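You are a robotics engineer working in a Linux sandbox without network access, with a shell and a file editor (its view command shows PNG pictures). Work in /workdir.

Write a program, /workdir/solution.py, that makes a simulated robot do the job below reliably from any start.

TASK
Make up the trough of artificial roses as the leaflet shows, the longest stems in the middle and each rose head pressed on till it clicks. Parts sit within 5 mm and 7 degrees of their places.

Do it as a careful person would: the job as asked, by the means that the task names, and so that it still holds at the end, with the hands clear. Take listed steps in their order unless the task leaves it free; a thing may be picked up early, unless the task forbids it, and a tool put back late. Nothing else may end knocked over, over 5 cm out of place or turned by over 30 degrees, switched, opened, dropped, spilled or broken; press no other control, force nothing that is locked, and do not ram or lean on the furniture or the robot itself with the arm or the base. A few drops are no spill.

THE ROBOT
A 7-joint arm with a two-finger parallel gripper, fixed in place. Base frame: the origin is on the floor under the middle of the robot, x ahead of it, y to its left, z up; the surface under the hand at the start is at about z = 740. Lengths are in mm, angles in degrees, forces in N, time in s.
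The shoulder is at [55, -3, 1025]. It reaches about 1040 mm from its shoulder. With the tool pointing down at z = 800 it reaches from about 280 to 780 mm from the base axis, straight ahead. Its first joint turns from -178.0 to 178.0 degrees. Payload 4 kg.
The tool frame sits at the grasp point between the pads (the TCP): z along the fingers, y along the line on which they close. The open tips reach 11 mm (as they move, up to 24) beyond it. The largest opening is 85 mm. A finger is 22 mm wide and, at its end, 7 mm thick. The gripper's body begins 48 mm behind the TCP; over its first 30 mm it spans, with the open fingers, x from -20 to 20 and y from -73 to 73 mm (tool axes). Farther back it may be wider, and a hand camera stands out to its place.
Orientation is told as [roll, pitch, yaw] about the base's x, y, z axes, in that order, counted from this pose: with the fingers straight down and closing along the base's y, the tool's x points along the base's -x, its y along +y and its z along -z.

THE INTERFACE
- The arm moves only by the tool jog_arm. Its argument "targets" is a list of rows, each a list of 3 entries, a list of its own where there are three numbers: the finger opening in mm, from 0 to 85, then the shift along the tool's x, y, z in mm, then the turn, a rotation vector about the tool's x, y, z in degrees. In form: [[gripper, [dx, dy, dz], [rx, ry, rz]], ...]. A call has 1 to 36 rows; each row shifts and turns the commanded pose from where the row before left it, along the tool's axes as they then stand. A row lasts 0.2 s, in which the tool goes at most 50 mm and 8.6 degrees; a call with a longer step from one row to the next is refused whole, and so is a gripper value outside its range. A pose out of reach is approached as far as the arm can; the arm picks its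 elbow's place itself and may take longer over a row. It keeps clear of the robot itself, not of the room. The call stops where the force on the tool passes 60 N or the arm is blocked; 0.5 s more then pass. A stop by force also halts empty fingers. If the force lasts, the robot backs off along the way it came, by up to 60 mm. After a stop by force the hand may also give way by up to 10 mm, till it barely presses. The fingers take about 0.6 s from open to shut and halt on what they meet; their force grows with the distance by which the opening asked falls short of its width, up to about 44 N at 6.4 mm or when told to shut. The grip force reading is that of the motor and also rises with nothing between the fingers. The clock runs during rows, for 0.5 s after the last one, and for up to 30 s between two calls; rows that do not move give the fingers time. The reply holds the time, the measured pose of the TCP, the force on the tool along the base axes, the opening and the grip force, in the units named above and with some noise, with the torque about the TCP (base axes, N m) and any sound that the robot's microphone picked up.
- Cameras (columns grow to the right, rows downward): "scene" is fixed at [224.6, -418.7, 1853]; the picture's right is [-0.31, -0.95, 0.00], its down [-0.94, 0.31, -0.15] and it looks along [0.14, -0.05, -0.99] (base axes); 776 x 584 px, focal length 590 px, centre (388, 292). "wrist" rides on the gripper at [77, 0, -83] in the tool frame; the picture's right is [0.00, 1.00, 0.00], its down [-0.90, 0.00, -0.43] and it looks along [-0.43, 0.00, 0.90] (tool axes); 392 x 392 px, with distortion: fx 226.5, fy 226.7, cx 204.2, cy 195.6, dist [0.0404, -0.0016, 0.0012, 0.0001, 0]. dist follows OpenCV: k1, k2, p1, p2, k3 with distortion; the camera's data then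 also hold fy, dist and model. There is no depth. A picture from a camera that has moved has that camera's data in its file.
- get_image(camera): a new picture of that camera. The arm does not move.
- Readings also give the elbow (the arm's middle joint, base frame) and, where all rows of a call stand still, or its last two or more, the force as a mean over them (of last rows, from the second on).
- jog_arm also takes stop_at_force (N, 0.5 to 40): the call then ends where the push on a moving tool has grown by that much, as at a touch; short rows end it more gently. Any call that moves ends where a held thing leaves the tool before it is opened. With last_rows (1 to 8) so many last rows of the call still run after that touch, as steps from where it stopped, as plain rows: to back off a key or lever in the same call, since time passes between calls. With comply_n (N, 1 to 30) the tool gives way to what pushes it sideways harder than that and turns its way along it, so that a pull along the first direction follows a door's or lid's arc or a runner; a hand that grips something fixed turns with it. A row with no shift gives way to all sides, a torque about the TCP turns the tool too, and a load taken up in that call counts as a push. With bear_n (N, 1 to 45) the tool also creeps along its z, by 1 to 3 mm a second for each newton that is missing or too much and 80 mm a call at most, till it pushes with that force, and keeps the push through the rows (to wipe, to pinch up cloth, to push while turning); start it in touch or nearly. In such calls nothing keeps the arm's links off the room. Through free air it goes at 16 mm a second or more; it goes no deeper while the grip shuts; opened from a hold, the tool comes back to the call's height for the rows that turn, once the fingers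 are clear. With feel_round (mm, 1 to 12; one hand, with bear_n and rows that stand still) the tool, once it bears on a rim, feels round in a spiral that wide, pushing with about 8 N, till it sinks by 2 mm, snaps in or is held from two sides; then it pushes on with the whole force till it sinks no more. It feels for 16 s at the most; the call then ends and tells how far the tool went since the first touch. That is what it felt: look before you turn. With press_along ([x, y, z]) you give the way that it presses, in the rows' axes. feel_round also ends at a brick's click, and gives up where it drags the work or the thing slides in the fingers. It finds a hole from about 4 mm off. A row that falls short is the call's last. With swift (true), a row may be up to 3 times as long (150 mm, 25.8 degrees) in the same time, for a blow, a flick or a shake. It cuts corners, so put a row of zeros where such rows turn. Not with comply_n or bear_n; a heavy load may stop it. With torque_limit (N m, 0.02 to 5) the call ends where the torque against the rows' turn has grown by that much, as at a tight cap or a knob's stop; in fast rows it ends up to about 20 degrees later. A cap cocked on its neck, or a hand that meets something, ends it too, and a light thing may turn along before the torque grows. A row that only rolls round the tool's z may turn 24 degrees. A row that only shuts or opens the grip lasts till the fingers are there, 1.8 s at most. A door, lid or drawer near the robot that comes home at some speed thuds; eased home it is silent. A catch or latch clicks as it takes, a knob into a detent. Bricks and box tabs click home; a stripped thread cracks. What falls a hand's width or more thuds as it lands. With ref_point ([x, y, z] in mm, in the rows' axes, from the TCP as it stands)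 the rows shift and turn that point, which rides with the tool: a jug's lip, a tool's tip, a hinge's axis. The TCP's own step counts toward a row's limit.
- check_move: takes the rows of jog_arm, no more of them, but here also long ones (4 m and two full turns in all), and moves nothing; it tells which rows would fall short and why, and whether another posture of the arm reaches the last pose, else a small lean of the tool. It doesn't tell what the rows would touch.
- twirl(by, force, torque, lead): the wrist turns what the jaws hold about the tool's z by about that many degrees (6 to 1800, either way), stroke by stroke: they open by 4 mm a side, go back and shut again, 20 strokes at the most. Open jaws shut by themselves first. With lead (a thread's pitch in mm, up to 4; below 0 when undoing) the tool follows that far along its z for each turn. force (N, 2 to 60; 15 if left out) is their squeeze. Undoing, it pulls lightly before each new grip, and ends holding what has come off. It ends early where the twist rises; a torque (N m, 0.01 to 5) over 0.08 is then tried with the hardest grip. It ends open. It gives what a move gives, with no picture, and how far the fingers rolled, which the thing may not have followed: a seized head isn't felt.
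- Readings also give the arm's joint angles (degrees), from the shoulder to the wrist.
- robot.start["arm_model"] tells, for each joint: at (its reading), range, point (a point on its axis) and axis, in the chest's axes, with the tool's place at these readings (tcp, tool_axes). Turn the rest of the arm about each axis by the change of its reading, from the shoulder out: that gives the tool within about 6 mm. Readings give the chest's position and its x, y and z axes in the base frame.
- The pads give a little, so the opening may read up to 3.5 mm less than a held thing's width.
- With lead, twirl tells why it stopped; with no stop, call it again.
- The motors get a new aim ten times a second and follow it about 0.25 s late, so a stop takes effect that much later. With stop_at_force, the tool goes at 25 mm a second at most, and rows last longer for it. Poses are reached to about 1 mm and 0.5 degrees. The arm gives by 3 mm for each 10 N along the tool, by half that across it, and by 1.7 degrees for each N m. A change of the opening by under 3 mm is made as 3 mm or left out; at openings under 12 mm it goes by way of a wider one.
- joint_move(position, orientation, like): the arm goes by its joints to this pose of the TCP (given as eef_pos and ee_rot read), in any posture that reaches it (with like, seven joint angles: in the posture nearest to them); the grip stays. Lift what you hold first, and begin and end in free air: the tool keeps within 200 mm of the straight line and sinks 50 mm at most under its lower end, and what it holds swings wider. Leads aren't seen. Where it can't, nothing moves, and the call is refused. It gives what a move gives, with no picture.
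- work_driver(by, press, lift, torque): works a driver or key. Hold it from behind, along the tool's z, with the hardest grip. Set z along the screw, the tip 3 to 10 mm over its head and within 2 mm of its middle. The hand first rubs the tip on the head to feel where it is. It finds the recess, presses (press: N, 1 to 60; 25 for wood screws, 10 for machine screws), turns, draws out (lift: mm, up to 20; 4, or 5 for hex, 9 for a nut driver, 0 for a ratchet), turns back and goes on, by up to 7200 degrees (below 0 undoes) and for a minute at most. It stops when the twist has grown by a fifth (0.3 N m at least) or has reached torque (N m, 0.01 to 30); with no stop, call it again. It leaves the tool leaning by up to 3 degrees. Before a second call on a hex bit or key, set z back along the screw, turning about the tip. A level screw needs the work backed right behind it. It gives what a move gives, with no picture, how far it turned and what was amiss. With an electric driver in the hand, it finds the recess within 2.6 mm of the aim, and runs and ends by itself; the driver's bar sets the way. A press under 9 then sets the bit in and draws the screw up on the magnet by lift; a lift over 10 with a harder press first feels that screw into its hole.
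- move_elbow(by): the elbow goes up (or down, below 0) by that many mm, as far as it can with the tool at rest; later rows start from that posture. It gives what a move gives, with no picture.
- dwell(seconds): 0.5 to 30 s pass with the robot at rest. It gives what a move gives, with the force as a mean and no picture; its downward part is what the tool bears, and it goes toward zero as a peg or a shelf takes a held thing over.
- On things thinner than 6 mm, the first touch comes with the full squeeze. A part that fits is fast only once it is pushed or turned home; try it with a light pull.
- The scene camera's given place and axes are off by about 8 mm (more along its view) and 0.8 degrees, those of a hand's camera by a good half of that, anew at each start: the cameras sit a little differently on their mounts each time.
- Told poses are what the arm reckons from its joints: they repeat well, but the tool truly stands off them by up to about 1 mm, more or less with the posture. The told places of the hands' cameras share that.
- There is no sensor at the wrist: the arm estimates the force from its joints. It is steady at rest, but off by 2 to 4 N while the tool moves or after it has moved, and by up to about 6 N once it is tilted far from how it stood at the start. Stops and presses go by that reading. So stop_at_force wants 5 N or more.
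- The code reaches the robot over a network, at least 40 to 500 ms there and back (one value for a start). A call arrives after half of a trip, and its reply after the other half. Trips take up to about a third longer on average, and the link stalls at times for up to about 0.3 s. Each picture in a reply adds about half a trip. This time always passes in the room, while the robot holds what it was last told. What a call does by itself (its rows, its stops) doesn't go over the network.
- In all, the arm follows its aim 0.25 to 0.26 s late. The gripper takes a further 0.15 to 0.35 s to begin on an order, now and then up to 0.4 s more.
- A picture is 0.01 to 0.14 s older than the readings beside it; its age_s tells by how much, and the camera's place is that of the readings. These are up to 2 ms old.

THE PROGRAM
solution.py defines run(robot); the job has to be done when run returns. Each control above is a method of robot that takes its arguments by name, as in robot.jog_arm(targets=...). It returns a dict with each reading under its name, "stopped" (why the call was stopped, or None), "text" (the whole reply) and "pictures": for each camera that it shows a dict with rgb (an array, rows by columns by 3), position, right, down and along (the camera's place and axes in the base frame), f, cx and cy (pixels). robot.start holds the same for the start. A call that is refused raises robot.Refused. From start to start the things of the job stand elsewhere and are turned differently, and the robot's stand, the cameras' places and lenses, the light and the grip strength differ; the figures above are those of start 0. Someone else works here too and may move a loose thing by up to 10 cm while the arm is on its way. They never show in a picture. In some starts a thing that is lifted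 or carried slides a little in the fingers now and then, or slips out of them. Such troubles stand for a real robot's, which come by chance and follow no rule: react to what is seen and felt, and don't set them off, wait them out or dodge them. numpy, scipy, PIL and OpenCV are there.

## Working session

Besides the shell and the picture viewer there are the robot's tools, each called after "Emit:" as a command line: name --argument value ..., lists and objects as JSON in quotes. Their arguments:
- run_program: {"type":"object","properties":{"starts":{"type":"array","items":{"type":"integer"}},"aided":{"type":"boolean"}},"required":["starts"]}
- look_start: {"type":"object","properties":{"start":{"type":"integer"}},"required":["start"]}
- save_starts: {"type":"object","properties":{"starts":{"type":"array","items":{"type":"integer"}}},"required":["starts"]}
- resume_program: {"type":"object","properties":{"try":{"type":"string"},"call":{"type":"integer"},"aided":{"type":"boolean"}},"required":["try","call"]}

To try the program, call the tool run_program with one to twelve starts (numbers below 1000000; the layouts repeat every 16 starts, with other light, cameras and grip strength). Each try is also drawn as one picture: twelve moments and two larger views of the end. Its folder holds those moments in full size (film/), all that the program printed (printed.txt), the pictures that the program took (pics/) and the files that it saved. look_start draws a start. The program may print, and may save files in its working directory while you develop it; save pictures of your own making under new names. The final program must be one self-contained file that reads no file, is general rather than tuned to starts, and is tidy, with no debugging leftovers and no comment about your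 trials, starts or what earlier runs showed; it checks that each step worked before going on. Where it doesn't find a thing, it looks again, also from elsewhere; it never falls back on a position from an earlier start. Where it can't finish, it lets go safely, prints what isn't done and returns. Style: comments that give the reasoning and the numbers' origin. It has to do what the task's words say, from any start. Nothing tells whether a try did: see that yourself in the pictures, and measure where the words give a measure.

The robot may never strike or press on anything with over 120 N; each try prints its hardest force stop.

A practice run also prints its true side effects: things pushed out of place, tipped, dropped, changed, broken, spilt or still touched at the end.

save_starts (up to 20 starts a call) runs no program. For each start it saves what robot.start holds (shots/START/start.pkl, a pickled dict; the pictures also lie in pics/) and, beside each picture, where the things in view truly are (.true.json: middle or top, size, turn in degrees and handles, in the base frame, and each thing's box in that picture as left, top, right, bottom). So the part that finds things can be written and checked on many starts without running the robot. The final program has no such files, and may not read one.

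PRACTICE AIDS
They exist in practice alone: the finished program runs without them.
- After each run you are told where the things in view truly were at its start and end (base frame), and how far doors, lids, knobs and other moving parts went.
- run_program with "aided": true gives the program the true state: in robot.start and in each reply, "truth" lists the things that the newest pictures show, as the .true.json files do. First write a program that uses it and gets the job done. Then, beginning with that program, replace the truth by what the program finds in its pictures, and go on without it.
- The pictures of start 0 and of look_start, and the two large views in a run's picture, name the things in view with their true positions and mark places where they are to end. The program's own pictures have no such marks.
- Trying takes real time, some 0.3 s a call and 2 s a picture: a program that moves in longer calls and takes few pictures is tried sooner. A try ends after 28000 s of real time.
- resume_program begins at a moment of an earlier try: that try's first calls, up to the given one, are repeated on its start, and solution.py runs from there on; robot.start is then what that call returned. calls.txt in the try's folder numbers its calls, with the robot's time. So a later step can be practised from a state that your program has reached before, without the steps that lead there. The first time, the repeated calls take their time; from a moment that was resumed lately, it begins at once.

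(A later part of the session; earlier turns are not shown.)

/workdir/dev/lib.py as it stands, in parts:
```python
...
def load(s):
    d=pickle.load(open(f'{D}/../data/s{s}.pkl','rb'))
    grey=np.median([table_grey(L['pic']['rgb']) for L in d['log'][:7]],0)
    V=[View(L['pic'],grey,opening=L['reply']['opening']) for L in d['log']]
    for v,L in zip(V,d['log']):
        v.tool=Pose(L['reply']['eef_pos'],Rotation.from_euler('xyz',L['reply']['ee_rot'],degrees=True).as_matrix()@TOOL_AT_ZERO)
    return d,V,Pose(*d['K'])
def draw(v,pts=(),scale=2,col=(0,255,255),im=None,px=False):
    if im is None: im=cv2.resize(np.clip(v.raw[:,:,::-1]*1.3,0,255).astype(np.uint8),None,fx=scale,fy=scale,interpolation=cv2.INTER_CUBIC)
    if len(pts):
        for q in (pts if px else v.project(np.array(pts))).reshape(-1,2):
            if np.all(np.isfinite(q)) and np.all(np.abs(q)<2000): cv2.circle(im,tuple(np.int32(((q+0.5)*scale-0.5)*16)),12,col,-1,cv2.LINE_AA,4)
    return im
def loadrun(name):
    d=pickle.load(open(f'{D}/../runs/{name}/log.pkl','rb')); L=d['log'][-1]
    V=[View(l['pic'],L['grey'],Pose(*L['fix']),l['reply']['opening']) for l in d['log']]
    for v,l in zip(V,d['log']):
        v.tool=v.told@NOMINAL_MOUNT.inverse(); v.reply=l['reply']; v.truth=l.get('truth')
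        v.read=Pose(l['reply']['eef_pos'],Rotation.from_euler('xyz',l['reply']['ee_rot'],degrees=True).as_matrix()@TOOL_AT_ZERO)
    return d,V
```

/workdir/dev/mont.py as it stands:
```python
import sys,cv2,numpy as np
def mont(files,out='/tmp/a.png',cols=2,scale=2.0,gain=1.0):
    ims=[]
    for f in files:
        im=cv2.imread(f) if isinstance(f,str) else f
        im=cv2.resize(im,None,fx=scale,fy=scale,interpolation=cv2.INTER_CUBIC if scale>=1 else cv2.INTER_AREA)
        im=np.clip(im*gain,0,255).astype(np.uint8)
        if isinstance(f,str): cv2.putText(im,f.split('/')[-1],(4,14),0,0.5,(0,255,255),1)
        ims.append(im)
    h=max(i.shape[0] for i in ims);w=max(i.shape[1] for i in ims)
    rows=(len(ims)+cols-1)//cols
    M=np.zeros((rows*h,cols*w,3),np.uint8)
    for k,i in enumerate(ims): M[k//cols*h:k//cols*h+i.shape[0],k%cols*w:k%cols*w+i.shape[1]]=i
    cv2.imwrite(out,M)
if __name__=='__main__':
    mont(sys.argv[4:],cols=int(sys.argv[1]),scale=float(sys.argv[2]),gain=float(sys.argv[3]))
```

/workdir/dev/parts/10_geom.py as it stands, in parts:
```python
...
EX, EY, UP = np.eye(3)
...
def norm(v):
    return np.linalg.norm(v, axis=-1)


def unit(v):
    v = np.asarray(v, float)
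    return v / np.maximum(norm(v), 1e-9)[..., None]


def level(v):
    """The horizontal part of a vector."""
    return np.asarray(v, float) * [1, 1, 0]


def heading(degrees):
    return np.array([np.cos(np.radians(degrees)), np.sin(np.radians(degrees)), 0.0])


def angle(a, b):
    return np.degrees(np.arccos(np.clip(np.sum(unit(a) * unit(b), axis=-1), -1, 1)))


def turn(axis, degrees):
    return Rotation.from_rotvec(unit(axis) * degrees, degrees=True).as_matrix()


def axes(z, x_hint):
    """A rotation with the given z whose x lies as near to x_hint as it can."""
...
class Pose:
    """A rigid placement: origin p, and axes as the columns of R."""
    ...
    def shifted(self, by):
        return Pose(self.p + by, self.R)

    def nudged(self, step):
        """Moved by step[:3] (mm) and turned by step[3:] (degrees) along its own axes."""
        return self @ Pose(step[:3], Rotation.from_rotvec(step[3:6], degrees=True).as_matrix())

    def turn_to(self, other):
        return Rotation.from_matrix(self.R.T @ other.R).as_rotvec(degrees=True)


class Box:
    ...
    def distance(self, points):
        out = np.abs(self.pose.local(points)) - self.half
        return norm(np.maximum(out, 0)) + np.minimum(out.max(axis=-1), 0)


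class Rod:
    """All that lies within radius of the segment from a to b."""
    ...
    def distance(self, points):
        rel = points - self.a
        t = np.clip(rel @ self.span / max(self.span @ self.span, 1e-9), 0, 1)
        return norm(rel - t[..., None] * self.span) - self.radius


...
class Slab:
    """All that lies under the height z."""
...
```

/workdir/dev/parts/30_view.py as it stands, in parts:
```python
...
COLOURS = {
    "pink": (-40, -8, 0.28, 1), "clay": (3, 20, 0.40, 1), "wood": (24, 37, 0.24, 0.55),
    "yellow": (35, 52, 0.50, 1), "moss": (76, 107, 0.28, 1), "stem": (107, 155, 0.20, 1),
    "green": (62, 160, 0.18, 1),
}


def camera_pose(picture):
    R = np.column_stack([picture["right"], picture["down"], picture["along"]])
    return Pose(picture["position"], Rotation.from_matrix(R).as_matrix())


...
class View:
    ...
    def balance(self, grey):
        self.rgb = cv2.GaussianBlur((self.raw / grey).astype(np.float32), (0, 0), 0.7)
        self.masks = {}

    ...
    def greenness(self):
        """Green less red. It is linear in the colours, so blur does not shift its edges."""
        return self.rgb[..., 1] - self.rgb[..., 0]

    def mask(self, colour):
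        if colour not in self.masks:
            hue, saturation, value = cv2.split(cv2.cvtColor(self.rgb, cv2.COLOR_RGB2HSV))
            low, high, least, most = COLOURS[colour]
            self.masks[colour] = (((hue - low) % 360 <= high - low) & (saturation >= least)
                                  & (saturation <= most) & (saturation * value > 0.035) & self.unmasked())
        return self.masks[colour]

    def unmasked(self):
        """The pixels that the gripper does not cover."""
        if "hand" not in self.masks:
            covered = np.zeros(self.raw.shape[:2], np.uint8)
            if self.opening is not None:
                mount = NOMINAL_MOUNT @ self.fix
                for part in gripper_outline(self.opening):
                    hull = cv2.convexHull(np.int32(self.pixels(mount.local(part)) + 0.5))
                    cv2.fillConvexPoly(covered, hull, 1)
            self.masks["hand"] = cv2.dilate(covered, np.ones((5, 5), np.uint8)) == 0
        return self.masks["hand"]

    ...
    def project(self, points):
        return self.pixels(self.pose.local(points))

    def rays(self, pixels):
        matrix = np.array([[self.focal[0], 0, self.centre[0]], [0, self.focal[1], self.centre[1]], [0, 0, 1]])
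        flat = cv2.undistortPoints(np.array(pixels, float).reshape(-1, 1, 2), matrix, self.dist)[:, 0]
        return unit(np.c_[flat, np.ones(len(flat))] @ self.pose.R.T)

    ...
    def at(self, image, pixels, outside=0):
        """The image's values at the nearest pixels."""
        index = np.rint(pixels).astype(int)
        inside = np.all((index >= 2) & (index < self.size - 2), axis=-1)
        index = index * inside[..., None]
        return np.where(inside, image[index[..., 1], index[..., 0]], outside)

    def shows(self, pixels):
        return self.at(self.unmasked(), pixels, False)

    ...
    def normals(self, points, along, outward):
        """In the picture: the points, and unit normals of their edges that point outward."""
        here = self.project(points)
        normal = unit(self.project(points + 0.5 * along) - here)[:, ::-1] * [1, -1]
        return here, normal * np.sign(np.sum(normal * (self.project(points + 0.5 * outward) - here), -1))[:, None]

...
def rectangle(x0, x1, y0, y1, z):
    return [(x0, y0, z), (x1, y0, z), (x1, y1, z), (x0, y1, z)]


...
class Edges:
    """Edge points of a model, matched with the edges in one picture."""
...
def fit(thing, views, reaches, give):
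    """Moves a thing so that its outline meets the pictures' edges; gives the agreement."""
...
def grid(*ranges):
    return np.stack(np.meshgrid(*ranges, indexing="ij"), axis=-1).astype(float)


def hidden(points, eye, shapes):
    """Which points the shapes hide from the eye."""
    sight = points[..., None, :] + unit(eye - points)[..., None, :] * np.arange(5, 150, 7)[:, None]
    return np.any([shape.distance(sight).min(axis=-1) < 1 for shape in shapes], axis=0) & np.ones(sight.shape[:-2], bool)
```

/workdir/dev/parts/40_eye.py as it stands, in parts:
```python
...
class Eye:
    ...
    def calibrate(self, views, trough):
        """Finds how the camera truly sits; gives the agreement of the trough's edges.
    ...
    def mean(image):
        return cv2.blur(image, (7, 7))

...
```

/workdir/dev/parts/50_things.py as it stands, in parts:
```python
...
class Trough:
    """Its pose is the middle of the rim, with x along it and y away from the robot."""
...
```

View /tmp/a.png

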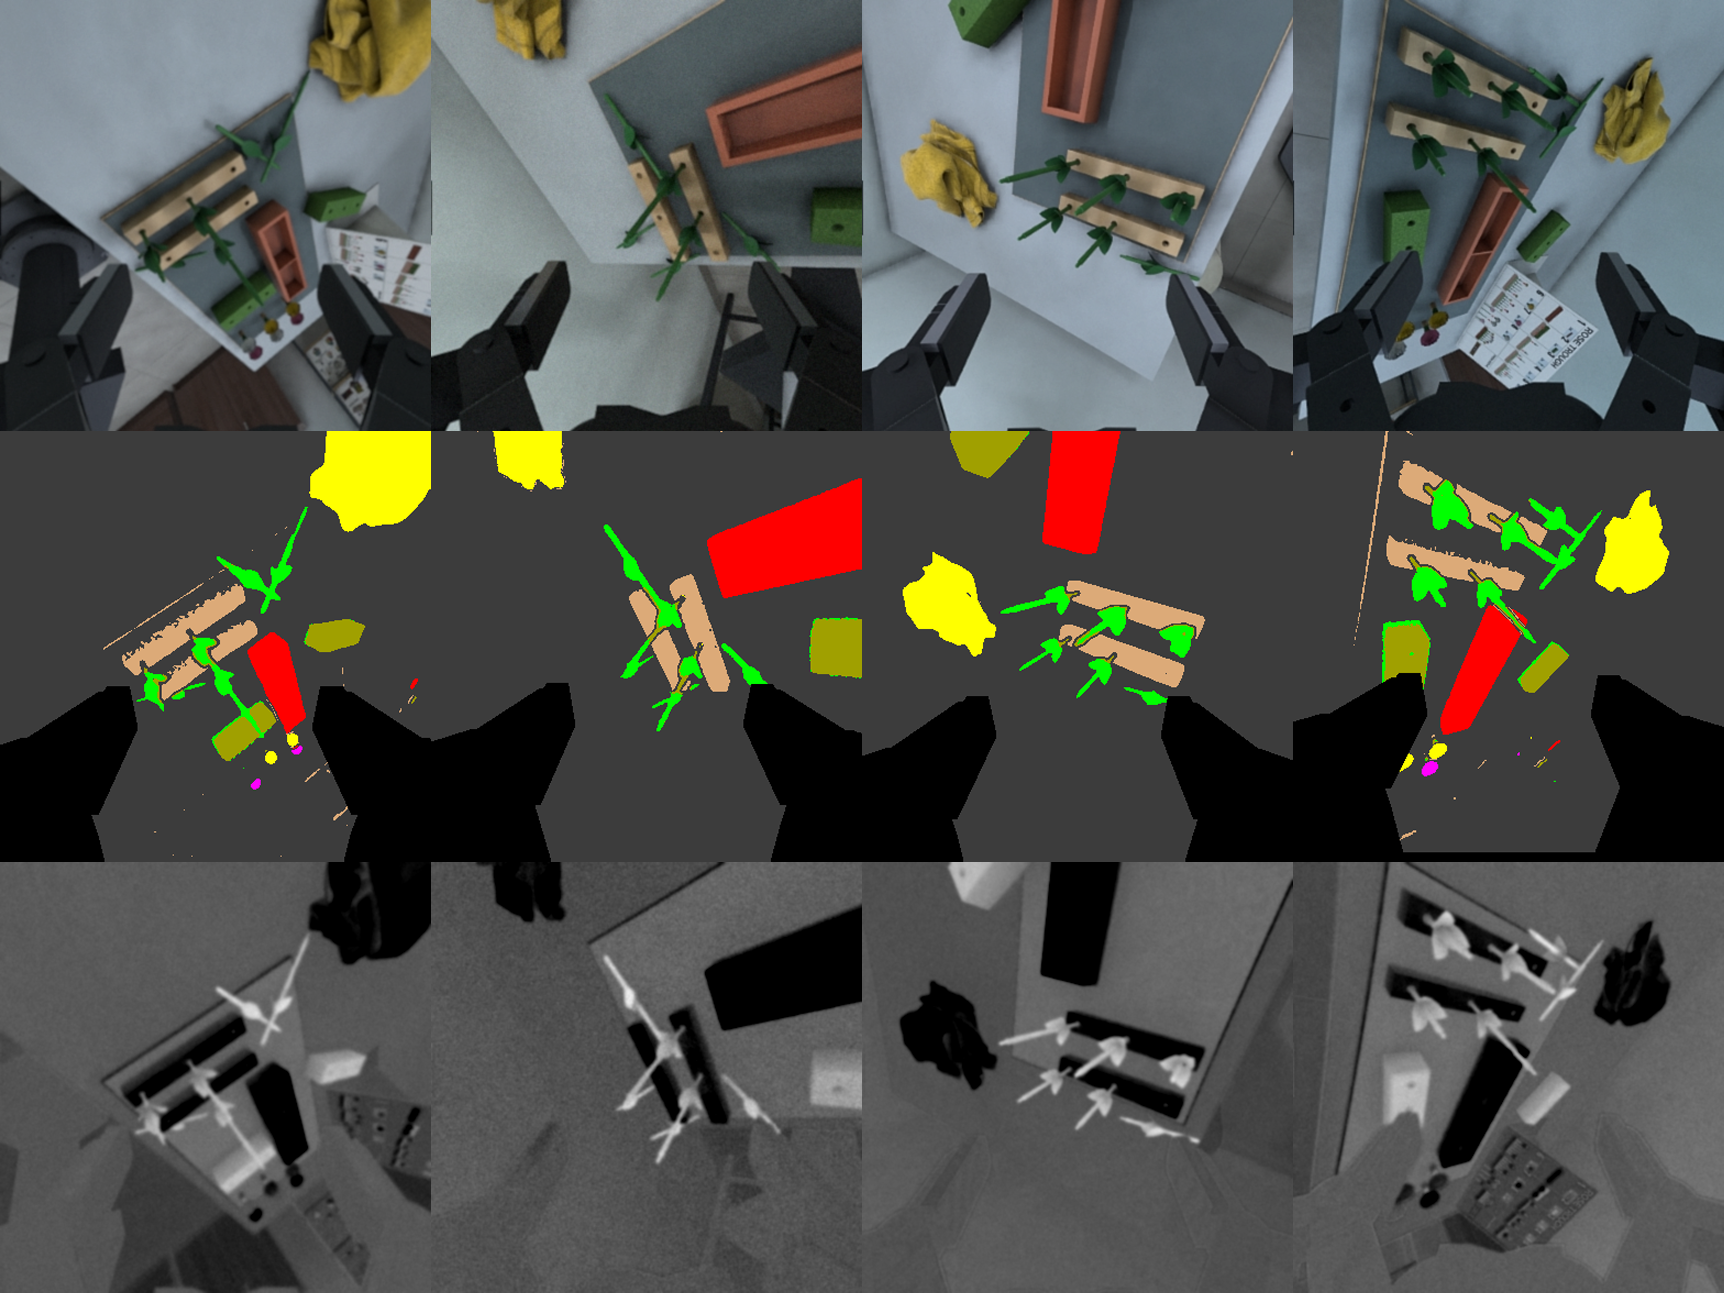

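```bash
cd /workdir; python3 - <<'E'
p='dev/parts/30_view.py'; s=open(p).read()
s=s.replace('''    "pink": (-40, -8, 0.28, 1), "clay": (3, 20, 0.40, 1), "wood": (24, 37, 0.24, 0.55),
    "yellow": (35, 52, 0.50, 1), "moss": (76, 107, 0.28, 1), "stem": (107, 155, 0.20, 1),
    "green": (62, 160, 0.18, 1),
''','''    "pink": (-40, -8, 0.28, 1), "clay": (3, 20, 0.40, 1), "wood": (22, 42, 0.16, 0.55),
    "yellow": (35, 52, 0.50, 1), "olive": (76, 107, 0.28, 1), "leaf": (112, 155, 0.20, 1),
    "green": (62, 160, 0.18, 1), "any": (-60, 160, 0.14, 1),
''')
s=s.replace('''        if colour not in self.masks:
            hue, saturation, value = cv2.split(cv2.cvtColor(self.rgb, cv2.COLOR_RGB2HSV))
            low, high, least, most = COLOURS[colour]
            self.masks[colour] = (((hue - low) % 360 <= high - low) & (saturation >= least)
                                  & (saturation <= most) & (saturation * value > 0.035) & self.unmasked())
        return self.masks[colour]
''','''        if colour in self.masks:
            return self.masks[colour]
        if colour == "moss":                    # a stem in front of wood looks olive too, but is narrow
            found = ndimage.binary_opening(self.mask("olive"), np.ones((9, 9)))
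            found = grown(found, 3) & self.mask("green")
        elif colour == "stem":
            beside = grown(self.mask("moss"), 2) & grown(~self.mask("green"), 3)
            found = self.mask("green") & ~beside & (self.mask("leaf") | ~self.mask("moss"))
        else:
            hue, saturation, value = cv2.split(cv2.cvtColor(self.rgb, cv2.COLOR_RGB2HSV))
            low, high, least, most = COLOURS[colour]
            found = (((hue - low) % 360 <= high - low) & (saturation >= least) & (saturation <= most)
                     & (saturation * value > 0.03) & self.unmasked())
        self.masks[colour] = found
        return found

    def verdicts(self, colour):
        """For each pixel: 1 on that colour, -1 on grey ground, 0 where something else may hide it.

        A pixel of slack covers the arm's own error of about 1 mm.
        """
        if (colour, "verdicts") not in self.masks:
            ground = ~grown(self.mask("any"), 2) & self.unmasked()
            self.masks[colour, "verdicts"] = np.where(grown(self.mask(colour), 1), 1, -np.int8(ground))
        return self.masks[colour, "verdicts"]
''')
s=s.replace('''def camera_pose(picture):''','''def grown(mask, pixels):
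    return cv2.dilate(np.uint8(mask), cv2.getStructuringElement(cv2.MORPH_ELLIPSE, (2 * pixels + 1,) * 2)) > 0


def camera_pose(picture):''')
s=s.replace('''cv2.dilate(covered, np.ones((5, 5), np.uint8)) == 0''','''~grown(covered, 2)''')
s+='''

def presence(views, points, colour, least=2):
    """1 where the pictures agree on something of that colour, -1 where they show empty space, else 0."""
    verdicts = np.array([view.at(view.verdicts(colour), view.project(points)) for view in views])
    pro, contra = np.sum(verdicts > 0, axis=0), np.sum(verdicts < 0, axis=0)
    # Something white may hide a thing in one picture of many.
    return np.where(contra > pro // 6, -1, np.int8(pro >= least))


def best_rectangle(image, size, ring, yaws):
    """Where in the image a rectangle's inside is highest over a ring round it: (score, cell, yaw)."""
    reach = int(np.hypot(*size) / 2 + ring) + 1
    cells, found = grid(*[np.arange(-reach, reach + 1)] * 2), []
    for yaw in yaws:
        out = (np.abs(cells @ turn(UP, yaw)[:2, :2]) - np.array(size) / 2).max(axis=-1)
        inside, outside = (out <= 0) & (out > -4 * ring), (out > 0) & (out <= ring)
        score = cv2.filter2D(np.float32(image), -1, np.float32(inside / inside.sum() - outside / outside.sum()),
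                             borderType=cv2.BORDER_CONSTANT)
        found.append((score.max(), np.unravel_index(score.argmax(), score.shape), yaw))
    return max(found)
'''
open(p,'w').write(s)
E
cat >> dev/parts/50_things.py <<'E'


def find_board(views, ground):
    """The kit's board, 660 by 340 by 9: a dark rectangle on the light table, near the pose ground."""
    cells = ground(grid(np.arange(-600, 600, 4), np.arange(-400, 400, 4), [9]))[:, :, 0]
    looks = [view.at(np.where(view.unmasked() & ~grown(view.mask("any"), 1), view.rgb[..., 1], np.nan),
                     view.project(cells), np.nan) for view in views]
    light = np.ma.median(np.ma.masked_invalid(looks), axis=0).filled(0.55)
    _, cell, yaw = best_rectangle(np.clip(0.55 - light, -0.15, 0.15), (165, 85), 3, np.arange(-30, 31, 1.0))
    return Box(Pose(cells[cell] - 4.5 * UP, ground.R @ turn(UP, yaw)), (660, 340, 9))


def find_racks(views, board):
    """The wooden bars, 28 high, in which the stems come."""
    cells = board.pose(grid(np.arange(-340, 340, 2), np.arange(-180, 180, 2), [4.5 + 28]))[:, :, 0]
    wood = presence(views, cells, "wood")
    wood = ndimage.binary_opening(ndimage.binary_closing(wood > 0, np.ones((15, 15))) & (wood >= 0), np.ones((6, 6)))
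    labels, count = ndimage.label(wood)
    racks = []
    for k in range(1, count + 1):
        local = board.pose.local(cells[labels == k])
        low, high = local.min(axis=0) * [1, 1, 0], local.max(axis=0)
        if len(local) > 300:
            racks.append(Box(board.pose @ Pose((low + high) / 2), high - low))
    return racks


class Block:
    """A moss block. Its pose is its middle, with x along it and z out of the face with the holes."""

    SIZE = np.array([149.0, 50.0, 50.0])
    HOLES, HOLE_DEPTH = (-50.0, 0.0, 50.0), 34
    GIVE = (20, 20, 20, 15, 15, 15)
    name = "moss block"

    def __init__(self, pose):
        self.pose, self.screens = pose, []

    def shapes(self):
        return [Box(self.pose, self.SIZE)]

    def balls(self):
        """Balls that cover it, in its own frame."""
        places = grid(np.linspace(-68.5, 68.5, 10), (-19, 0, 19), (-19, 0, 19)).reshape(-1, 3)
        return np.c_[places, np.full(len(places), 6)]

    def edges(self, view, reach):
        """Its outline and the rim of its lit upper face: both are greener on the inside."""
        eye, half, rows = self.pose.local(view.pose.p), self.SIZE / 2, []
        faces = np.vstack([np.eye(3), -np.eye(3)])
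        upper = faces[np.argmax(faces @ self.pose.R[2])]
        for near, far in itertools.product(faces, faces):
            along = np.cross(near, far)
            if not along.any() or (eye - half * near) @ near <= 0:
                continue
            if (eye - half * far) @ far > 0 and not np.array_equal(near, upper):
                continue
            reach_along = half @ np.abs(along) - 3
            points = half * (near + far) + np.linspace(-reach_along, reach_along, int(reach_along / 2.5))[:, None] * along
            # A face that shows as a narrow strip would blur its two edges together.
            here, normal = view.normals(self.pose(points), self.pose.R @ along, self.pose.R @ far)
            widths = [np.sum((view.project(self.pose(points - 2 * half * way)) - here) * normal, axis=-1)
                      for way in (near, far)]
            clear = (((widths[0] < 0.3) | (widths[0] > 5)) & (widths[1] < -5)) | (reach > 4)
            rows += [[point, along, far] for point in points[clear]]
        outline = np.moveaxis(np.reshape(rows, (-1, 3, 3)), 1, 0)
        outline = outline[:, ~hidden(self.pose(outline[0]), view.pose.p, self.screens)]
        return [Edges(view, self.pose, view.greenness, outline, reach, 0.006)]

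    def face_holes(self, views):
        """Turns its frame about x so that z leaves the face that shows the three dark holes."""
        ring = np.array([11 * heading(a) for a in range(0, 360, 45)])
        mouths = np.array([(x, 0, 25) for x in self.HOLES])
        scores = []
        for quarter in range(4):
            pose, dark = self.pose.nudged((0, 0, 0, 90 * quarter, 0, 0)), []
            for view in views:
                if angle(view.pose.p - pose(mouths[1]), pose.z) < 62:
                    inside, beside = view.project(pose(mouths)), view.project(pose(mouths[:, None] + ring))
                    ratio = view.sample(view.rgb[..., 1], inside) / np.median(view.sample(view.rgb[..., 1], beside), axis=1)
                    dark += list(1 - ratio[view.shows(inside)])
            # A face that no picture shows has them if no other does, most likely the lowest.
            scores.append(np.median(dark) if len(dark) > 1 else 0.12 - 0.02 * pose.z[2])
        self.pose = self.pose.nudged((0, 0, 0, 90 * np.argmax(scores), 0, 0))
        return scores

    @classmethod
    def find(cls, views, ground, known):
        """The blocks near the pose ground that lie outside the known shapes."""
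        cells = ground(grid(np.arange(-640, 640, 4), np.arange(-400, 500, 4), [45]))[:, :, 0]
        moss, blocks = presence(views, cells, "moss") > 0, []
        for _ in range(4):
            for shape in known + [block.shapes()[0] for block in blocks]:
                moss &= shape.distance(cells) > 5
            score, cell, yaw = best_rectangle(moss, cls.SIZE[:2] / 4, 3, range(0, 180, 5))
            if score < 0.35:
                break
            block = cls(Pose(cells[cell] - 15 * UP, ground.R @ turn(UP, yaw)))
            block.screens = known
            moss &= block.shapes()[0].distance(cells) > 8
            block.q = fit(block, views, (8, 8, 6, 5, 4, 3, 2), cls.GIVE)
            if block.q > 0.4:
                block.s = block.face_holes(views)
                blocks.append(block)
        return blocks


class Stem:
    """Its pose is its foot, with z along it and x toward one of the three leaves."""

    NAMES = {125: "short stem", 155: "medium stem", 185: "long stem"}
    RADIUS, PIN = 3.5, 10                       # the pin on top is 10 long and 4.4 thick
    GIVE = (8, 8, 8, 6, 6, 0.001)

    def __init__(self, pose, length):
        self.pose, self.length, self.screens = pose, length, []
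        self.name = self.NAMES[length]

    @property
    def top(self):
        return self.pose((0, 0, self.length))

    @staticmethod
    def rib(radius, spin):
        """A point on a leaf's middle rib: they leave the shaft 52 above the foot and end 23 out."""
        return radius * heading(spin) + (50 + 1.52 * radius) * UP

    def shapes(self):
        leaves = [Rod(self.pose(self.rib(8, a)), self.pose(self.rib(19, a)), 7) for a in (0, 120, 240)]
        return [Rod(self.pose((0, 0, self.RADIUS)), self.top - 2 * self.pose.z, self.RADIUS)] + leaves

    def balls(self):
        shaft = [(0, 0, z, self.RADIUS) for z in np.arange(self.RADIUS, self.length - 2, 7)]
        return np.array(shaft + [(*self.rib(r, a), 7) for r in (8, 13, 18) for a in (0, 120, 240)])

    def edges(self, view, reach):
        """Both sides of the bare shaft, and its two ends, where no other green lies behind them."""
        sight = unit(self.pose.local(view.pose.p) - self.length / 2 * UP)
        side = unit(np.cross(sight, UP))
        ahead = np.cross(side, sight)
        heights = np.r_[np.arange(5, 49, 4), np.arange(90, self.length - self.PIN - 1, 4)]
        rows = [[z * UP + s * self.RADIUS * side, UP, s * side] for z in heights for s in (-1, 1)]
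        rows += [[2.7 * (UP - ahead), side, -ahead], [(self.length - 2.4) * UP + 2 * ahead, side, ahead]] * 3
        outline = np.moveaxis(np.array(rows), 1, 0)
        points = self.pose(outline[0])
        here, normal = view.normals(points, outline[1] @ self.pose.R.T, outline[2] @ self.pose.R.T)
        bare = ~view.at(view.mask("green"), here + (reach + 2) * normal, True)
        bare &= ~hidden(points, view.pose.p, self.screens + self.shapes()[1:])
        return [Edges(view, self.pose, view.greenness, outline[:, bare], reach, 0.006)]

    @classmethod
    def along(cls, views, line):
        """The stem that best explains the pictures along the z of the pose line, and its score in mm.

        The shaft counts by its length where it is seen, and against where it is not. The leaves
        tell which end is the foot, and how much of it a hole hides.
        """
        heights, radii, spins = np.arange(-240, 241, 2.0), (10, 15, 20), np.arange(0, 360, 15)
        shaft = np.r_[0, np.cumsum(2 * presence(views, line(heights[:, None] * UP), "stem") - 0.2)]
        best = []
        for way in (1, -1):
            ribs = np.array([[cls.rib(r, a) for r in radii] for a in spins]) * (1, way, way)
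            leaves = presence(views, line(heights[:, None, None, None] * UP + ribs), "stem").mean(axis=2)
            leaves = leaves.reshape(len(heights), 3, -1).mean(axis=1)
            for length in cls.NAMES:
                feet = np.arange(len(heights))
                tops = np.clip(feet + way * (length // 2), 0, len(heights))
                scores = (way * (shaft[tops] - shaft[feet]))[:, None] + 40 * leaves
                foot, spin = np.unravel_index(scores.argmax(), scores.shape)
                pose = line.nudged((0, 0, heights[foot], 90 - 90 * way, 0, 0)) @ Pose(R=turn(UP, spins[spin]))
                best.append((scores.max(), cls(pose, length)))
        return max(best, key=lambda entry: entry[0])[::-1]

    @classmethod
    def find(cls, views, floor, known, rng):
        """All stems above the height floor that lie outside the known shapes."""
        points = []
        for view in views:
            rays = view.rays(np.argwhere(view.mask("stem"))[::2, ::-1].reshape(-1, 2))
            tried = (view.pose.p + rays[:, None] * np.arange(90, 750, 2.5)[:, None]).reshape(-1, 3)
            tried = tried[(tried[:, 2] > floor - 5) & (tried[:, 2] < floor + 240)]
            points.append(tried[presence(views, tried, "stem", 3) > 0])
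        points = 2.0 * np.unique(np.rint(np.vstack(points) / 2), axis=0)
        for shape in known:
            points = points[shape.distance(points) > 6]
        stems, misses = [], 0
        while len(points) > 30 and misses < 4:
            line = longest_line(points, rng)
            stem, _ = cls.along(views, line)
            stem.screens = known
            fit(stem, views, (4, 3, 2), cls.GIVE)
            stem, score = cls.along(views, stem.pose.nudged((0, 0, stem.length / 2, 0, 0, 0)))
            stem.screens = known
            stem.q = fit(stem, views, (3, 2), cls.GIVE); stem.s = score
            gap = np.min([shape.distance(points) for shape in stem.shapes()], axis=0)
            apart = all(norm(stem.pose((0, 0, 70)) - other.pose((0, 0, 70))) > 10 for other in stems)
            if score > 0.7 * stem.length and stem.q > 0.4 and apart:
                stems.append(stem)
                points = points[gap > 6]
            else:
                misses += 1
                points = points[Rod(line((0, 0, -90)), line((0, 0, 90)), 3).distance(points) > 0]
        return stems


def longest_line(points, rng):
    """A pose whose z runs through the points for as long as can be, with its origin amid them."""
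    best = (0, Pose(points[0]))
    sample = points[rng.permutation(len(points))[:2500]]
    for a in sample[rng.integers(len(sample), size=60)]:
        near = sample[norm(sample - a) < 190] - a
        ends = near[norm(near) > 45]
        if len(ends) == 0:
            continue
        ways = unit(ends[rng.integers(len(ends), size=40)])
        along = ways @ near.T
        on_line = np.sum(near ** 2, axis=1) - along ** 2 < 3 ** 2
        filled = np.zeros((len(ways), 80), bool)
        filled[np.nonzero(on_line)[0], np.int32(along[on_line] / 5 + 40)] = True
        # The best unbroken stretch: a gap takes twice its length off.
        total = np.cumsum(np.where(filled, 1, -2), axis=1)
        stretch = (total - np.minimum.accumulate(total, axis=1)).max(axis=1)
        k = stretch.argmax()
        if stretch[k] > best[0]:
            best = (stretch[k], Pose(a + np.median(along[k, on_line[k]]) * ways[k], axes(ways[k], UP)))
    return best[1]
E
python3 - <<'E'
p='/workdir/dev/parts/30_view.py'; s=open(p).read()
s=s.replace('''    return np.any([shape.distance(sight).min(axis=-1) < 1 for shape in shapes], axis=0) & np.ones(sight.shape[:-2], bool)
''','''    return np.any([shape.distance(sight).min(axis=-1) < 1 for shape in shapes + [Slab(0)]], axis=0)
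''')
s=s.replace('''        flat = cv2.undistortPoints(np.array(pixels, float).reshape(-1, 1, 2), matrix, self.dist)[:, 0]
''','''        flat = cv2.undistortPoints(np.vstack([pixels, self.centre])[:, None], matrix, self.dist)[:-1, 0]
''')
open(p,'w').write(s)
E
cat >> dev/lib.py <<'E'
def truths(d,word): return [t for t in d['start']['truth'] if word in t['name']]
def centre(th):
    if isinstance(th,Stem): return th.pose((0,0,th.length/2))
    if isinstance(th,Block): return th.pose.p
    return th.pose((0,0,22))
def compare(things,T):
    out=[]
    for th in things:
        t=min(T,key=lambda t:norm(centre(th)-t['centre']))
        out.append(f"{th.name[:4]}{'' if t['name']==th.name else '!!'+t['name']} d{norm(centre(th)-t['centre']):.1f} t{angle(th.pose.z,UP):.0f}/{t['tilt']:.0f} q{getattr(th,'q',0):.2f} s{np.round(getattr(th,'s',0),2 if isinstance(th,Block) else 0)}")
    return f'{len(things)}/{len(T)} '+' | '.join(out)
E
cat > /tmp/m.py <<'E'
import sys,time; sys.path.insert(0,'/workdir/dev')
from lib import *
class A: pass
for s in sys.argv[1:]:
    if s[0]=='r':
        d,V=loadrun(f'010_start{s[1:]}'); V=V[len(V)-21:]; hi=[V[i] for i in (0,1,4,7)]; sv=[V[i] for i in (4,7,10,11,12,13,14)]; cal=V[:10]
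    else:
        d,V,K=load(int(s)); hi=V[1:7]; sv=V[1:3]+V[7:12]; cal=V[1:7]
    tr,g=Trough.find(cal[0],795); e=Eye(None,A()); a=e.calibrate(cal,tr); K=Pose(level(tr.pose.p)+740*UP,tr.pose.R)
    for v in V: v.fix=e.fix; v.balance(e.grey)
    t=time.time(); board=find_board(hi,K); racks=find_racks(hi+sv,board)
    print(s,'board',K.local(board.pose.p).round(),K.turn_to(board.pose).round()[2],'racks',[(K.local(r.pose.p)[:2].round().tolist(),(2*r.half[:2]).round().tolist()) for r in racks],round(time.time()-t,1))
    t=time.time(); B=Block.find(hi,K,tr.shapes()); print('  ',compare(B,truths(d,'block')),round(time.time()-t,1))
    t=time.time(); S=Stem.find(sv,740,tr.shapes()+racks+[b.shapes()[0] for b in B],np.random.default_rng(0)); print('  ',compare(S,truths(d,'stem')),round(time.time()-t,1))
E
python3 /tmp/m.py r3 r4 r5 r9 r13 12 21 27 10
```

```text
r3 board [ -0. -52.   5.] 0.0 racks [([-295.0, -107.0], [38.0, 206.0]), ([-219.0, -107.0], [42.0, 206.0])] 0.4
   2/2 moss d1.2 t2/0 q0.90 s[0.79 0.12 0.14 0.12] | moss d6.8 t11/0 q0.53 s[0.54 0.03 0.14 0.12] 1.0
   6/6 long d4.1 t2/2 q0.75 s192.0 | shor d2.9 t82/81 q0.98 s134.0 | long d4.0 t0/0 q0.84 s192.0 | medi d3.8 t2/2 q0.86 s173.0 | shor d1.9 t82/81 q0.98 s134.0 | long!!medium stem d14.9 t3/2 q0.74 s164.0 2.7
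r4 board [  0. -52.   5.] 0.0 racks [([-294.0, -106.0], [40.0, 208.0]), ([-218.0, -107.0], [40.0, 210.0])] 0.4
   2/2 moss d1.1 t3/0 q0.71 s[ 0.6   0.12  0.14 -0.02] | moss d1.6 t6/4 q0.62 s[ 0.22 -0.01  0.14  0.12] 0.9
   7/6 shor!!medium stem d41.4 t111/90 q0.48 s112.0 | long d4.7 t101/101 q0.98 s206.0 | medi d2.6 t89/90 q0.96 s179.0 | long d18.8 t178/2 q0.70 s206.0 | shor d25.6 t173/0 q0.42 s144.0 | shor d26.1 t160/0 q0.43 s138.0 | medi d4.4 t2/2 q0.87 s135.0 2.9
r5 board [ -0. -56.   5.] 0.0 racks [([-284.0, -107.0], [60.0, 210.0]), ([-220.0, -107.0], [36.0, 206.0]), ([-123.0, -26.0], [74.0, 32.0]), ([222.0, -24.0], [40.0, 40.0])] 0.5
   2/2 moss d21.9 t36/0 q0.46 s[0.15 0.13 0.14 0.11] | moss d2.4 t3/0 q0.75 s[0.55 0.12 0.14 0.12] 1.1
   7/6 shor d3.0 t82/81 q0.94 s141.0 | shor!!medium stem d19.1 t80/88 q0.62 s109.0 | shor d3.9 t82/81 q0.91 s137.0 | shor!!long stem d35.0 t7/0 q0.78 s111.0 | medi d3.0 t89/88 q0.97 s161.0 | long d4.9 t0/0 q0.80 s188.0 | medi d2.4 t99/81 q0.89 s170.0 3.2
r9 board [ -0. -56.   5.] 0.0 racks [([-294.0, -109.0], [36.0, 206.0]), ([-221.0, -107.0], [38.0, 206.0])] 0.4
   2/2 moss d2.6 t5/5 q0.74 s[ 0.54  0.12  0.14 -0.03] | moss d1.8 t2/0 q0.87 s[0.66 0.12 0.14 0.12] 0.9
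   6/6 medi d3.2 t2/2 q0.77 s165.0 | long d8.1 t2/2 q0.73 s206.0 | long!!medium stem d14.7 t178/2 q0.78 s164.0 | long d4.4 t0/0 q0.72 s186.0 | shor d4.4 t0/0 q0.92 s150.0 | shor d2.0 t81/81 q0.90 s134.0 2.8
r13 board [ -4. -52.   4.] 0.0 racks [([-296.0, -107.0], [36.0, 206.0]), ([-220.0, -107.0], [36.0, 206.0])] 0.4
   2/2 moss d4.7 t5/0 q0.85 s[0.55 0.12 0.14 0.  ] | moss d1.1 t1/0 q0.86 s[0.7  0.12 0.14 0.12] 1.0
   8/6 long d3.8 t102/101 q0.96 s197.0 | medi d3.0 t81/81 q0.92 s161.0 | long d5.1 t2/2 q0.83 s206.0 | medi d2.4 t178/2 q0.86 s158.0 | medi!!short stem d14.8 t1/0 q0.56 s151.0 | shor d3.2 t0/0 q0.84 s150.0 | long d30.2 t174/2 q0.55 s206.0 | medi d3.3 t99/81 q0.85 s161.0 3.3
12 board [ -4. -52.   4.] 0.0 racks [([-251.0, -108.0], [122.0, 204.0])] 0.5
   2/2 moss d1.8 t1/0 q0.68 s[ 0.7  -0.    0.14  0.12] | moss d11.8 t140/15 q0.44 s[-0.01  0.14  0.13  0.1 ] 1.2
   5/6 long d4.9 t102/101 q0.97 s206.0 | long d4.5 t90/90 q0.98 s206.0 | medi d3.8 t2/2 q0.97 s171.0 | medi d4.7 t81/81 q0.98 s161.0 | shor d3.2 t81/81 q0.97 s152.0 2.8
21 board [ -4. -52.   5.] 0.0 racks [([-284.0, -107.0], [60.0, 206.0]), ([-219.0, -107.0], [42.0, 206.0])] 0.5
   2/2 moss d1.1 t2/0 q0.92 s[0.71 0.12 0.14 0.12] | moss d13.2 t160/0 q0.43 s[0.09 0.11 0.14 0.13] 1.3
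   7/6 long d3.7 t0/0 q0.86 s196.0 | medi d2.6 t99/81 q0.92 s170.0 | medi d3.1 t89/88 q0.92 s161.0 | long d3.9 t0/0 q0.86 s194.0 | shor d2.9 t82/81 q0.94 s143.0 | shor d3.7 t82/81 q0.89 s132.0 | medi d2.2 t81/81 q0.95 s170.0 3.2
27 board [  0. -56.   5.] 0.0 racks [([-295.0, -88.0], [34.0, 164.0]), ([-218.0, -107.0], [40.0, 202.0])] 0.4
   3/2 moss d2.5 t11/14 q0.68 s[0.46 0.   0.14 0.12] | moss d0.9 t2/0 q0.88 s[0.63 0.12 0.14 0.12] | moss d7.1 t149/14 q0.42 s[-0.    0.14  0.13  0.1 ] 1.6
   1/6 long d4.6 t0/0 q0.88 s196.0 1.8
10 board [ -4. -56.   5.] 0.0 racks [([-295.0, -107.0], [34.0, 202.0]), ([-217.0, -107.0], [42.0, 206.0])] 0.4
   2/2 moss d1.9 t1/0 q0.91 s[0.66 0.12 0.14 0.12] | moss d2.7 t1/0 q0.70 s[0.68 0.01 0.14 0.12] 1.1
   8/6 shor!!long stem d18.2 t73/101 q0.65 s100.0 | long d45.5 t1/2 q0.69 s206.0 | shor!!medium stem d15.1 t175/2 q0.71 s130.0 | long!!medium stem d15.5 t178/2 q0.81 s189.0 | long d4.0 t102/101 q0.94 s206.0 | shor d4.4 t1/0 q0.90 s144.0 | shor!!long stem d67.6 t163/2 q0.63 s119.0 | shor d15.5 t11/0 q0.44 s95.0 2.8
```

```bash
cd /workdir; cat > /tmp/m2.py <<'E'
import sys,time; sys.path.insert(0,'/workdir/dev')
from lib import *
class A: pass
ims=[]
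def crop(v,im,c,r=50,scale=3):
    q=np.int32(v.project(c)); im=cv2.copyMakeBorder(im,600,600,600,600,0); q=np.clip(q,-100,490)*scale+600
    return im[q[1]-r*scale:q[1]+r*scale,q[0]-r*scale:q[0]+r*scale]
for s,k in (('r3',1),('r5',0),('12',1)):
    if s[0]=='r':
        d,V=loadrun(f'010_start{s[1:]}'); V=V[len(V)-21:]; hi=[V[i] for i in (0,1,4,7)]; cal=V[:10]
    else:
        d,V,K=load(int(s)); hi=V[1:7]; cal=V[1:7]
    tr,g=Trough.find(cal[0],795); e=Eye(None,A()); a=e.calibrate(cal,tr); K=Pose(level(tr.pose.p)+740*UP,tr.pose.R)
    B=Block.find(hi,K,tr.shapes()); b=B[k]
    for v in (hi+hi)[:5]:
        E=b.edges(v,5)[0]
        im=draw(v,b.pose(E.points),scale=3); im=draw(v,E.pixels,scale=3,im=im,px=True,col=(0,0,255)); ims.append(crop(v,im,b.pose.p,58))
mont(ims,cols=5,scale=1)
E
python3 /tmp/m2.py
```

```text
(no output)
```

View /tmp/a.png

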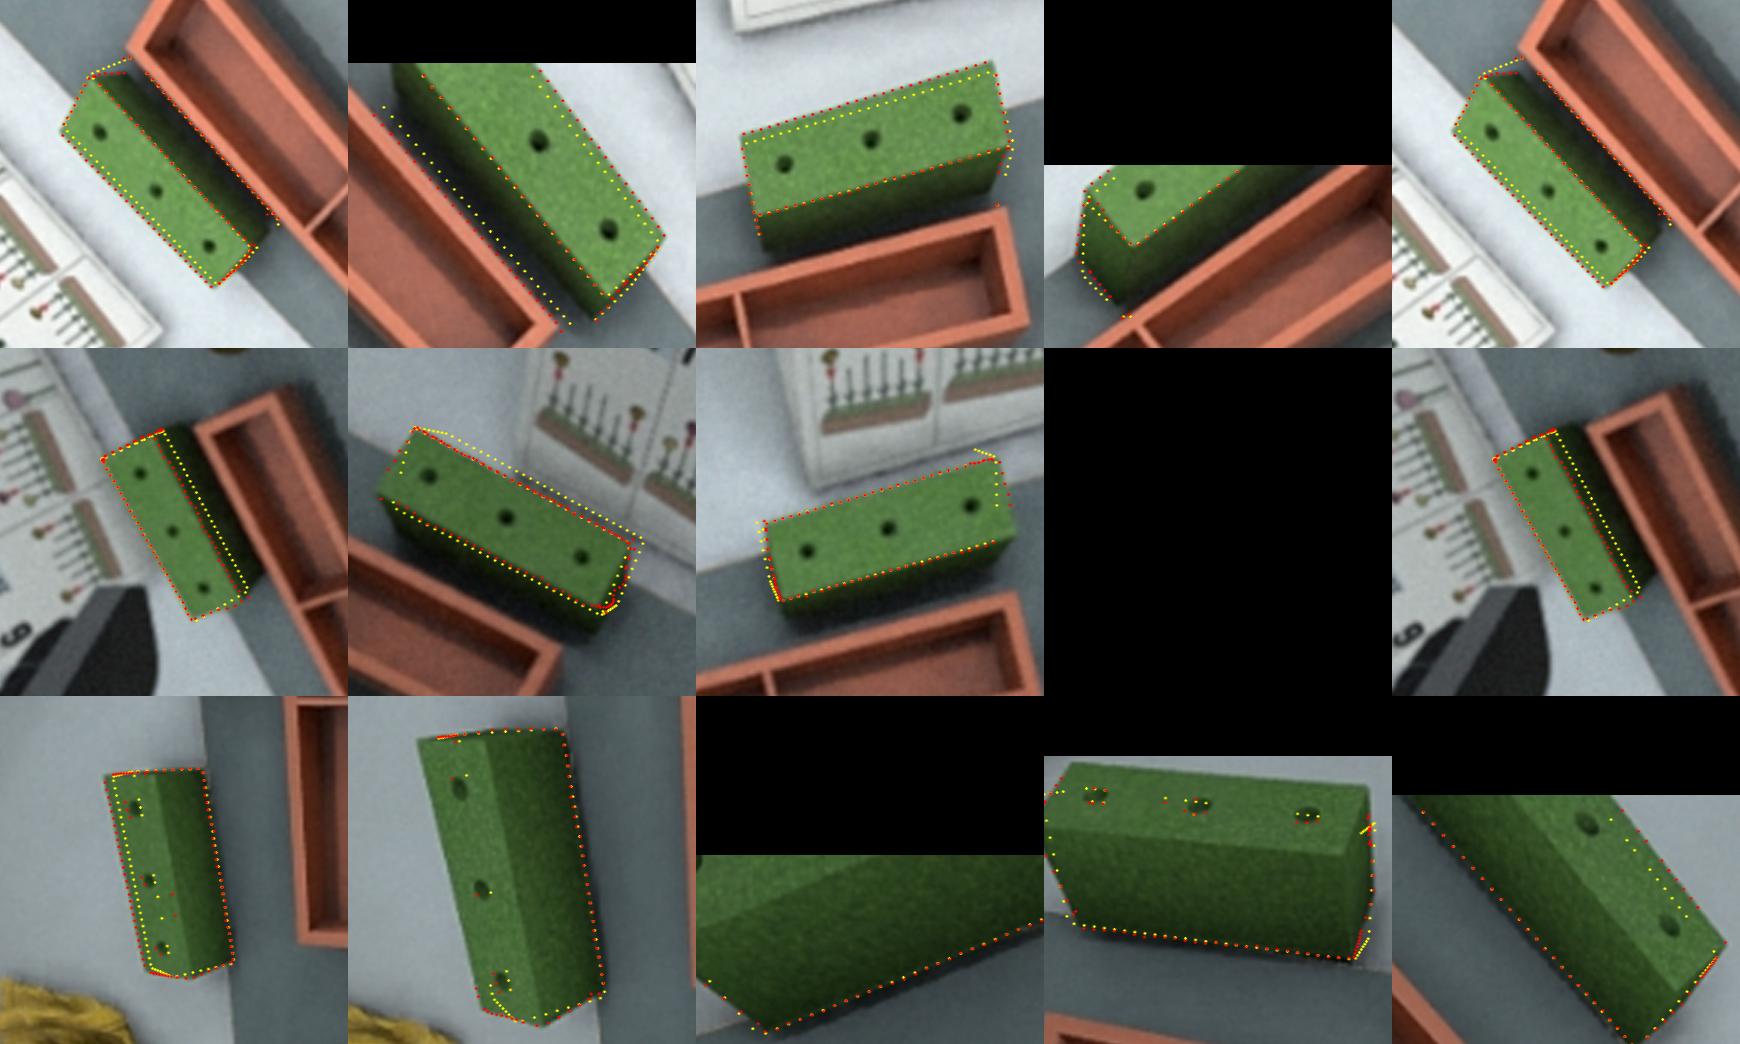

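```bash
cd /workdir; python3 - <<'E'
p='dev/parts/50_things.py'; s=open(p).read()
i=s.index('    def edges(self, view, reach):\n        """Its outline and'); j=s.index('    def face_holes')
s=s[:i]+'''    def edges(self, view, reach):
        """From far off, its outline in the colour mask; from close by, its faces' rims and its holes."""
        eye, half, rows = self.pose.local(view.pose.p), self.SIZE / 2, []
        faces = np.vstack([np.eye(3), -np.eye(3)])
        upper, fine = faces[np.argmax(faces @ self.pose.R[2])], reach <= 3
        for near, far in itertools.product(faces, faces):
            along = np.cross(near, far)
            if not along.any() or (eye - half * near) @ near <= 0:
                continue
            # Between two faces in view only the rim of the lit upper one shows well.
            if (eye - half * far) @ far > 0 and not (fine and np.array_equal(near, upper)):
                continue
            end = half @ np.abs(along) - 3
            points = half * (near + far) + np.linspace(-end, end, int(end / 2.5))[:, None] * along
            # A face that shows as a narrow strip would blur its two edges together.
            here, normal = view.normals(self.pose(points), self.pose.R @ along, self.pose.R @ far)
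            side, face = (np.sum((view.project(self.pose(points - 2 * half * way)) - here) * normal, axis=-1)
                          for way in (near, far))
            rows += [[point, along, far] for point in points[((side < 0.3) | (side > 5)) & (face < -5) | (not fine)]]
        sets = [(view.greenness.clip(0) if fine else np.float32(view.mask("moss")), rows)]
        if fine and self.holes and angle(eye, UP) < 65:
            sets.append((view.rgb[..., 1], [[(x, 0, 25) + self.MOUTH * heading(a), heading(a + 90), -heading(a)]
                                            for x in self.holes for a in range(0, 360, 30)]))
        edges = []
        for image, rows in sets:
            outline = np.moveaxis(np.reshape(rows, (-1, 3, 3)), 1, 0)
            outline = outline[:, ~hidden(self.pose(outline[0]), view.pose.p, self.screens)]
            edges.append(Edges(view, self.pose, image, outline, reach, 0.006))
        return edges

'''+s[j:]
s=s.replace('''    HOLES, HOLE_DEPTH = (-50.0, 0.0, 50.0), 34
    GIVE = (20, 20, 20, 15, 15, 15)
    name = "moss block"

    def __init__(self, pose):
        self.pose, self.screens = pose, []
''','''    HOLES, HOLE_DEPTH, MOUTH = (-50.0, 0.0, 50.0), 34, 5.0
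    GIVE = (20, 20, 20, 5, 5, 10)
    name = "moss block"

    def __init__(self, pose):
        self.pose, self.screens = pose, []
        self.holes = ()                         # the empty holes, once it is known where they are
''').replace('''        self.pose = self.pose.nudged((0, 0, 0, 90 * np.argmax(scores), 0, 0))
''','''        self.pose, self.holes = self.pose.nudged((0, 0, 0, 90 * np.argmax(scores), 0, 0)), self.HOLES
''').replace('''            block.q = fit(block, views, (8, 8, 6, 5, 4, 3, 2), cls.GIVE)
            if block.q > 0.4:
                block.s = block.face_holes(views)
                blocks.append(block)
''','''            fit(block, views, (12, 10, 8, 6, 4, 3), cls.GIVE)
            block.s = block.face_holes(views)
            block.q = fit(block, views, (3, 3, 2), cls.GIVE)
            if block.q > 0.4:
                blocks.append(block)
''')
i=s.index('def find_racks'); j=s.index('class Block')
s=s[:i]+'''def find_racks(views, board):
    """The two wooden bars on the board, 32 by 202 by 28, in which the stems come."""
    cells = board.pose(grid(np.arange(-340, 340, 2), np.arange(-180, 180, 2), [4.5 + 28]))[:, :, 0]
    verdicts = np.array([view.at(view.verdicts("wood"), view.project(cells)) for view in views])
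    wood, racks = np.where((verdicts < 0).any(axis=0), -1, (verdicts > 0).mean(axis=0)), []
    for _ in range(2):
        _, cell, _ = best_rectangle(wood, (16, 101), 5, [0])
        racks.append(Box(Pose(cells[cell] - 14 * UP, board.pose.R), (32, 202, 28)))
        wood[racks[-1].distance(cells) < 12] = -1
    return racks


'''+s[j:]
open(p,'w').write(s)
E
sed -i 's/^    t=time.time(); S=Stem/    if 0: t=time.time(); S=Stem/' /tmp/m.py;  python3 /tmp/m.py r3 r4 r5 r9 r13 12 21 27 10 7 | sed 's/ s\[[^]]*\]//g'
cat > /tmp/m2.py <<'E'
import sys,time; sys.path.insert(0,'/workdir/dev')
from lib import *
class A: pass
ims=[]
d,V,K=load(1008); hi=V[1:6]
tr,g=Trough.find(hi[0],795); e=Eye(None,A()); a=e.calibrate(hi,tr); K=Pose(level(tr.pose.p)+740*UP,tr.pose.R)
for v in V: v.fix=e.fix; v.balance(e.grey)
B=Block.find(hi,K,tr.shapes())
def rect(v,P,w,h,s=5):
    g=grid(np.arange(-h,h,1/s),np.arange(-w,w,1/s),[0])[:,:,0][...,[1,0,2]]
    px=v.project(P(g)).astype(np.float32)
    return cv2.remap(np.clip(v.raw[:,:,::-1]*1.6,0,255).astype(np.uint8),px[...,0],px[...,1],cv2.INTER_CUBIC)
b=min(B,key=lambda b:norm(b.pose.p))
for v in hi[1:5]:
    im=rect(v,b.pose.shifted(25*b.pose.z),85,32)
    for x in b.HOLES: cv2.circle(im,(int((85+x)*5),160),25,(0,255,255),1)
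    cv2.rectangle(im,(int(10.5*5),35),(int(159.5*5),285),(0,255,255),1); ims.append(im)
board=find_board(hi,K); racks=find_racks(hi,board)
for v,r in ((V[2],racks[0]),(V[2],racks[1])):
    im=rect(v,Pose(r.pose.p+14*UP,r.pose.R@turn(UP,90)),106,40,4); cv2.rectangle(im,(20,96),(828,224),(0,255,255),1); ims.append(im)
mont(ims,cols=2,scale=1)
E
python3 /tmp/m2.py
```

```text
r3 board [ -0. -52.   5.] 0.0 racks [([-294.0, -106.0], [32.0, 202.0]), ([-220.0, -108.0], [32.0, 202.0])] 0.4
   2/2 moss d1.3 t2/0 q0.81 | moss d1.6 t0/0 q0.76 1.0
r4 board [  0. -52.   5.] 0.0 racks [([-220.0, -106.0], [32.0, 202.0]), ([-294.0, -106.0], [32.0, 202.0])] 0.4
   2/2 moss d0.7 t3/0 q0.73 | moss d1.6 t5/4 q0.63 1.1
r5 board [ -0. -56.   5.] 0.0 racks [([-220.0, -108.0], [32.0, 202.0]), ([-296.0, -106.0], [32.0, 202.0])] 0.4
   2/2 moss d2.1 t2/0 q0.66 | moss d2.2 t3/0 q0.75 1.1
r9 board [ -0. -56.   5.] 0.0 racks [([-294.0, -106.0], [32.0, 202.0]), ([-220.0, -108.0], [32.0, 202.0])] 0.5
   2/2 moss d2.2 t4/5 q0.75 | moss d1.2 t2/0 q0.82 1.1
r13 board [ -4. -52.   4.] 0.0 racks [([-220.0, -106.0], [32.0, 202.0]), ([-296.0, -106.0], [32.0, 202.0])] 0.4
   2/2 moss d4.0 t5/0 q0.80 | moss d1.3 t2/0 q0.79 1.1
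12 board [ -4. -52.   4.] 0.0 racks [([-220.0, -106.0], [32.0, 202.0]), ([-296.0, -108.0], [32.0, 202.0])] 0.4
   2/2 moss d1.3 t0/0 q0.70 | moss d3.5 t13/15 q0.61 1.3
21 board [ -4. -52.   5.] 0.0 racks [([-220.0, -106.0], [32.0, 202.0]), ([-296.0, -108.0], [32.0, 202.0])] 0.4
   2/2 moss d1.1 t2/0 q0.77 | moss d1.9 t2/0 q0.66 1.3
27 board [  0. -56.   5.] 0.0 racks [([-220.0, -106.0], [32.0, 202.0]), ([-294.0, -86.0], [32.0, 202.0])] 0.4
   3/2 moss d1.8 t11/14 q0.66 | moss d1.1 t2/0 q0.79 | moss d1.8 t11/14 q0.66 1.8
10 board [ -4. -56.   5.] 0.0 racks [([-220.0, -106.0], [32.0, 202.0]), ([-296.0, -106.0], [32.0, 202.0])] 0.4
   2/2 moss d1.3 t1/0 q0.78 | moss d2.0 t2/0 q0.67 1.2
7 board [ -4. -52.   5.] 0.0 racks [([-220.0, -106.0], [32.0, 202.0]), ([-296.0, -106.0], [32.0, 202.0])] 0.4
   2/2 moss d1.4 t1/0 q0.61 | moss d2.1 t1/0 q0.60 1.3
```

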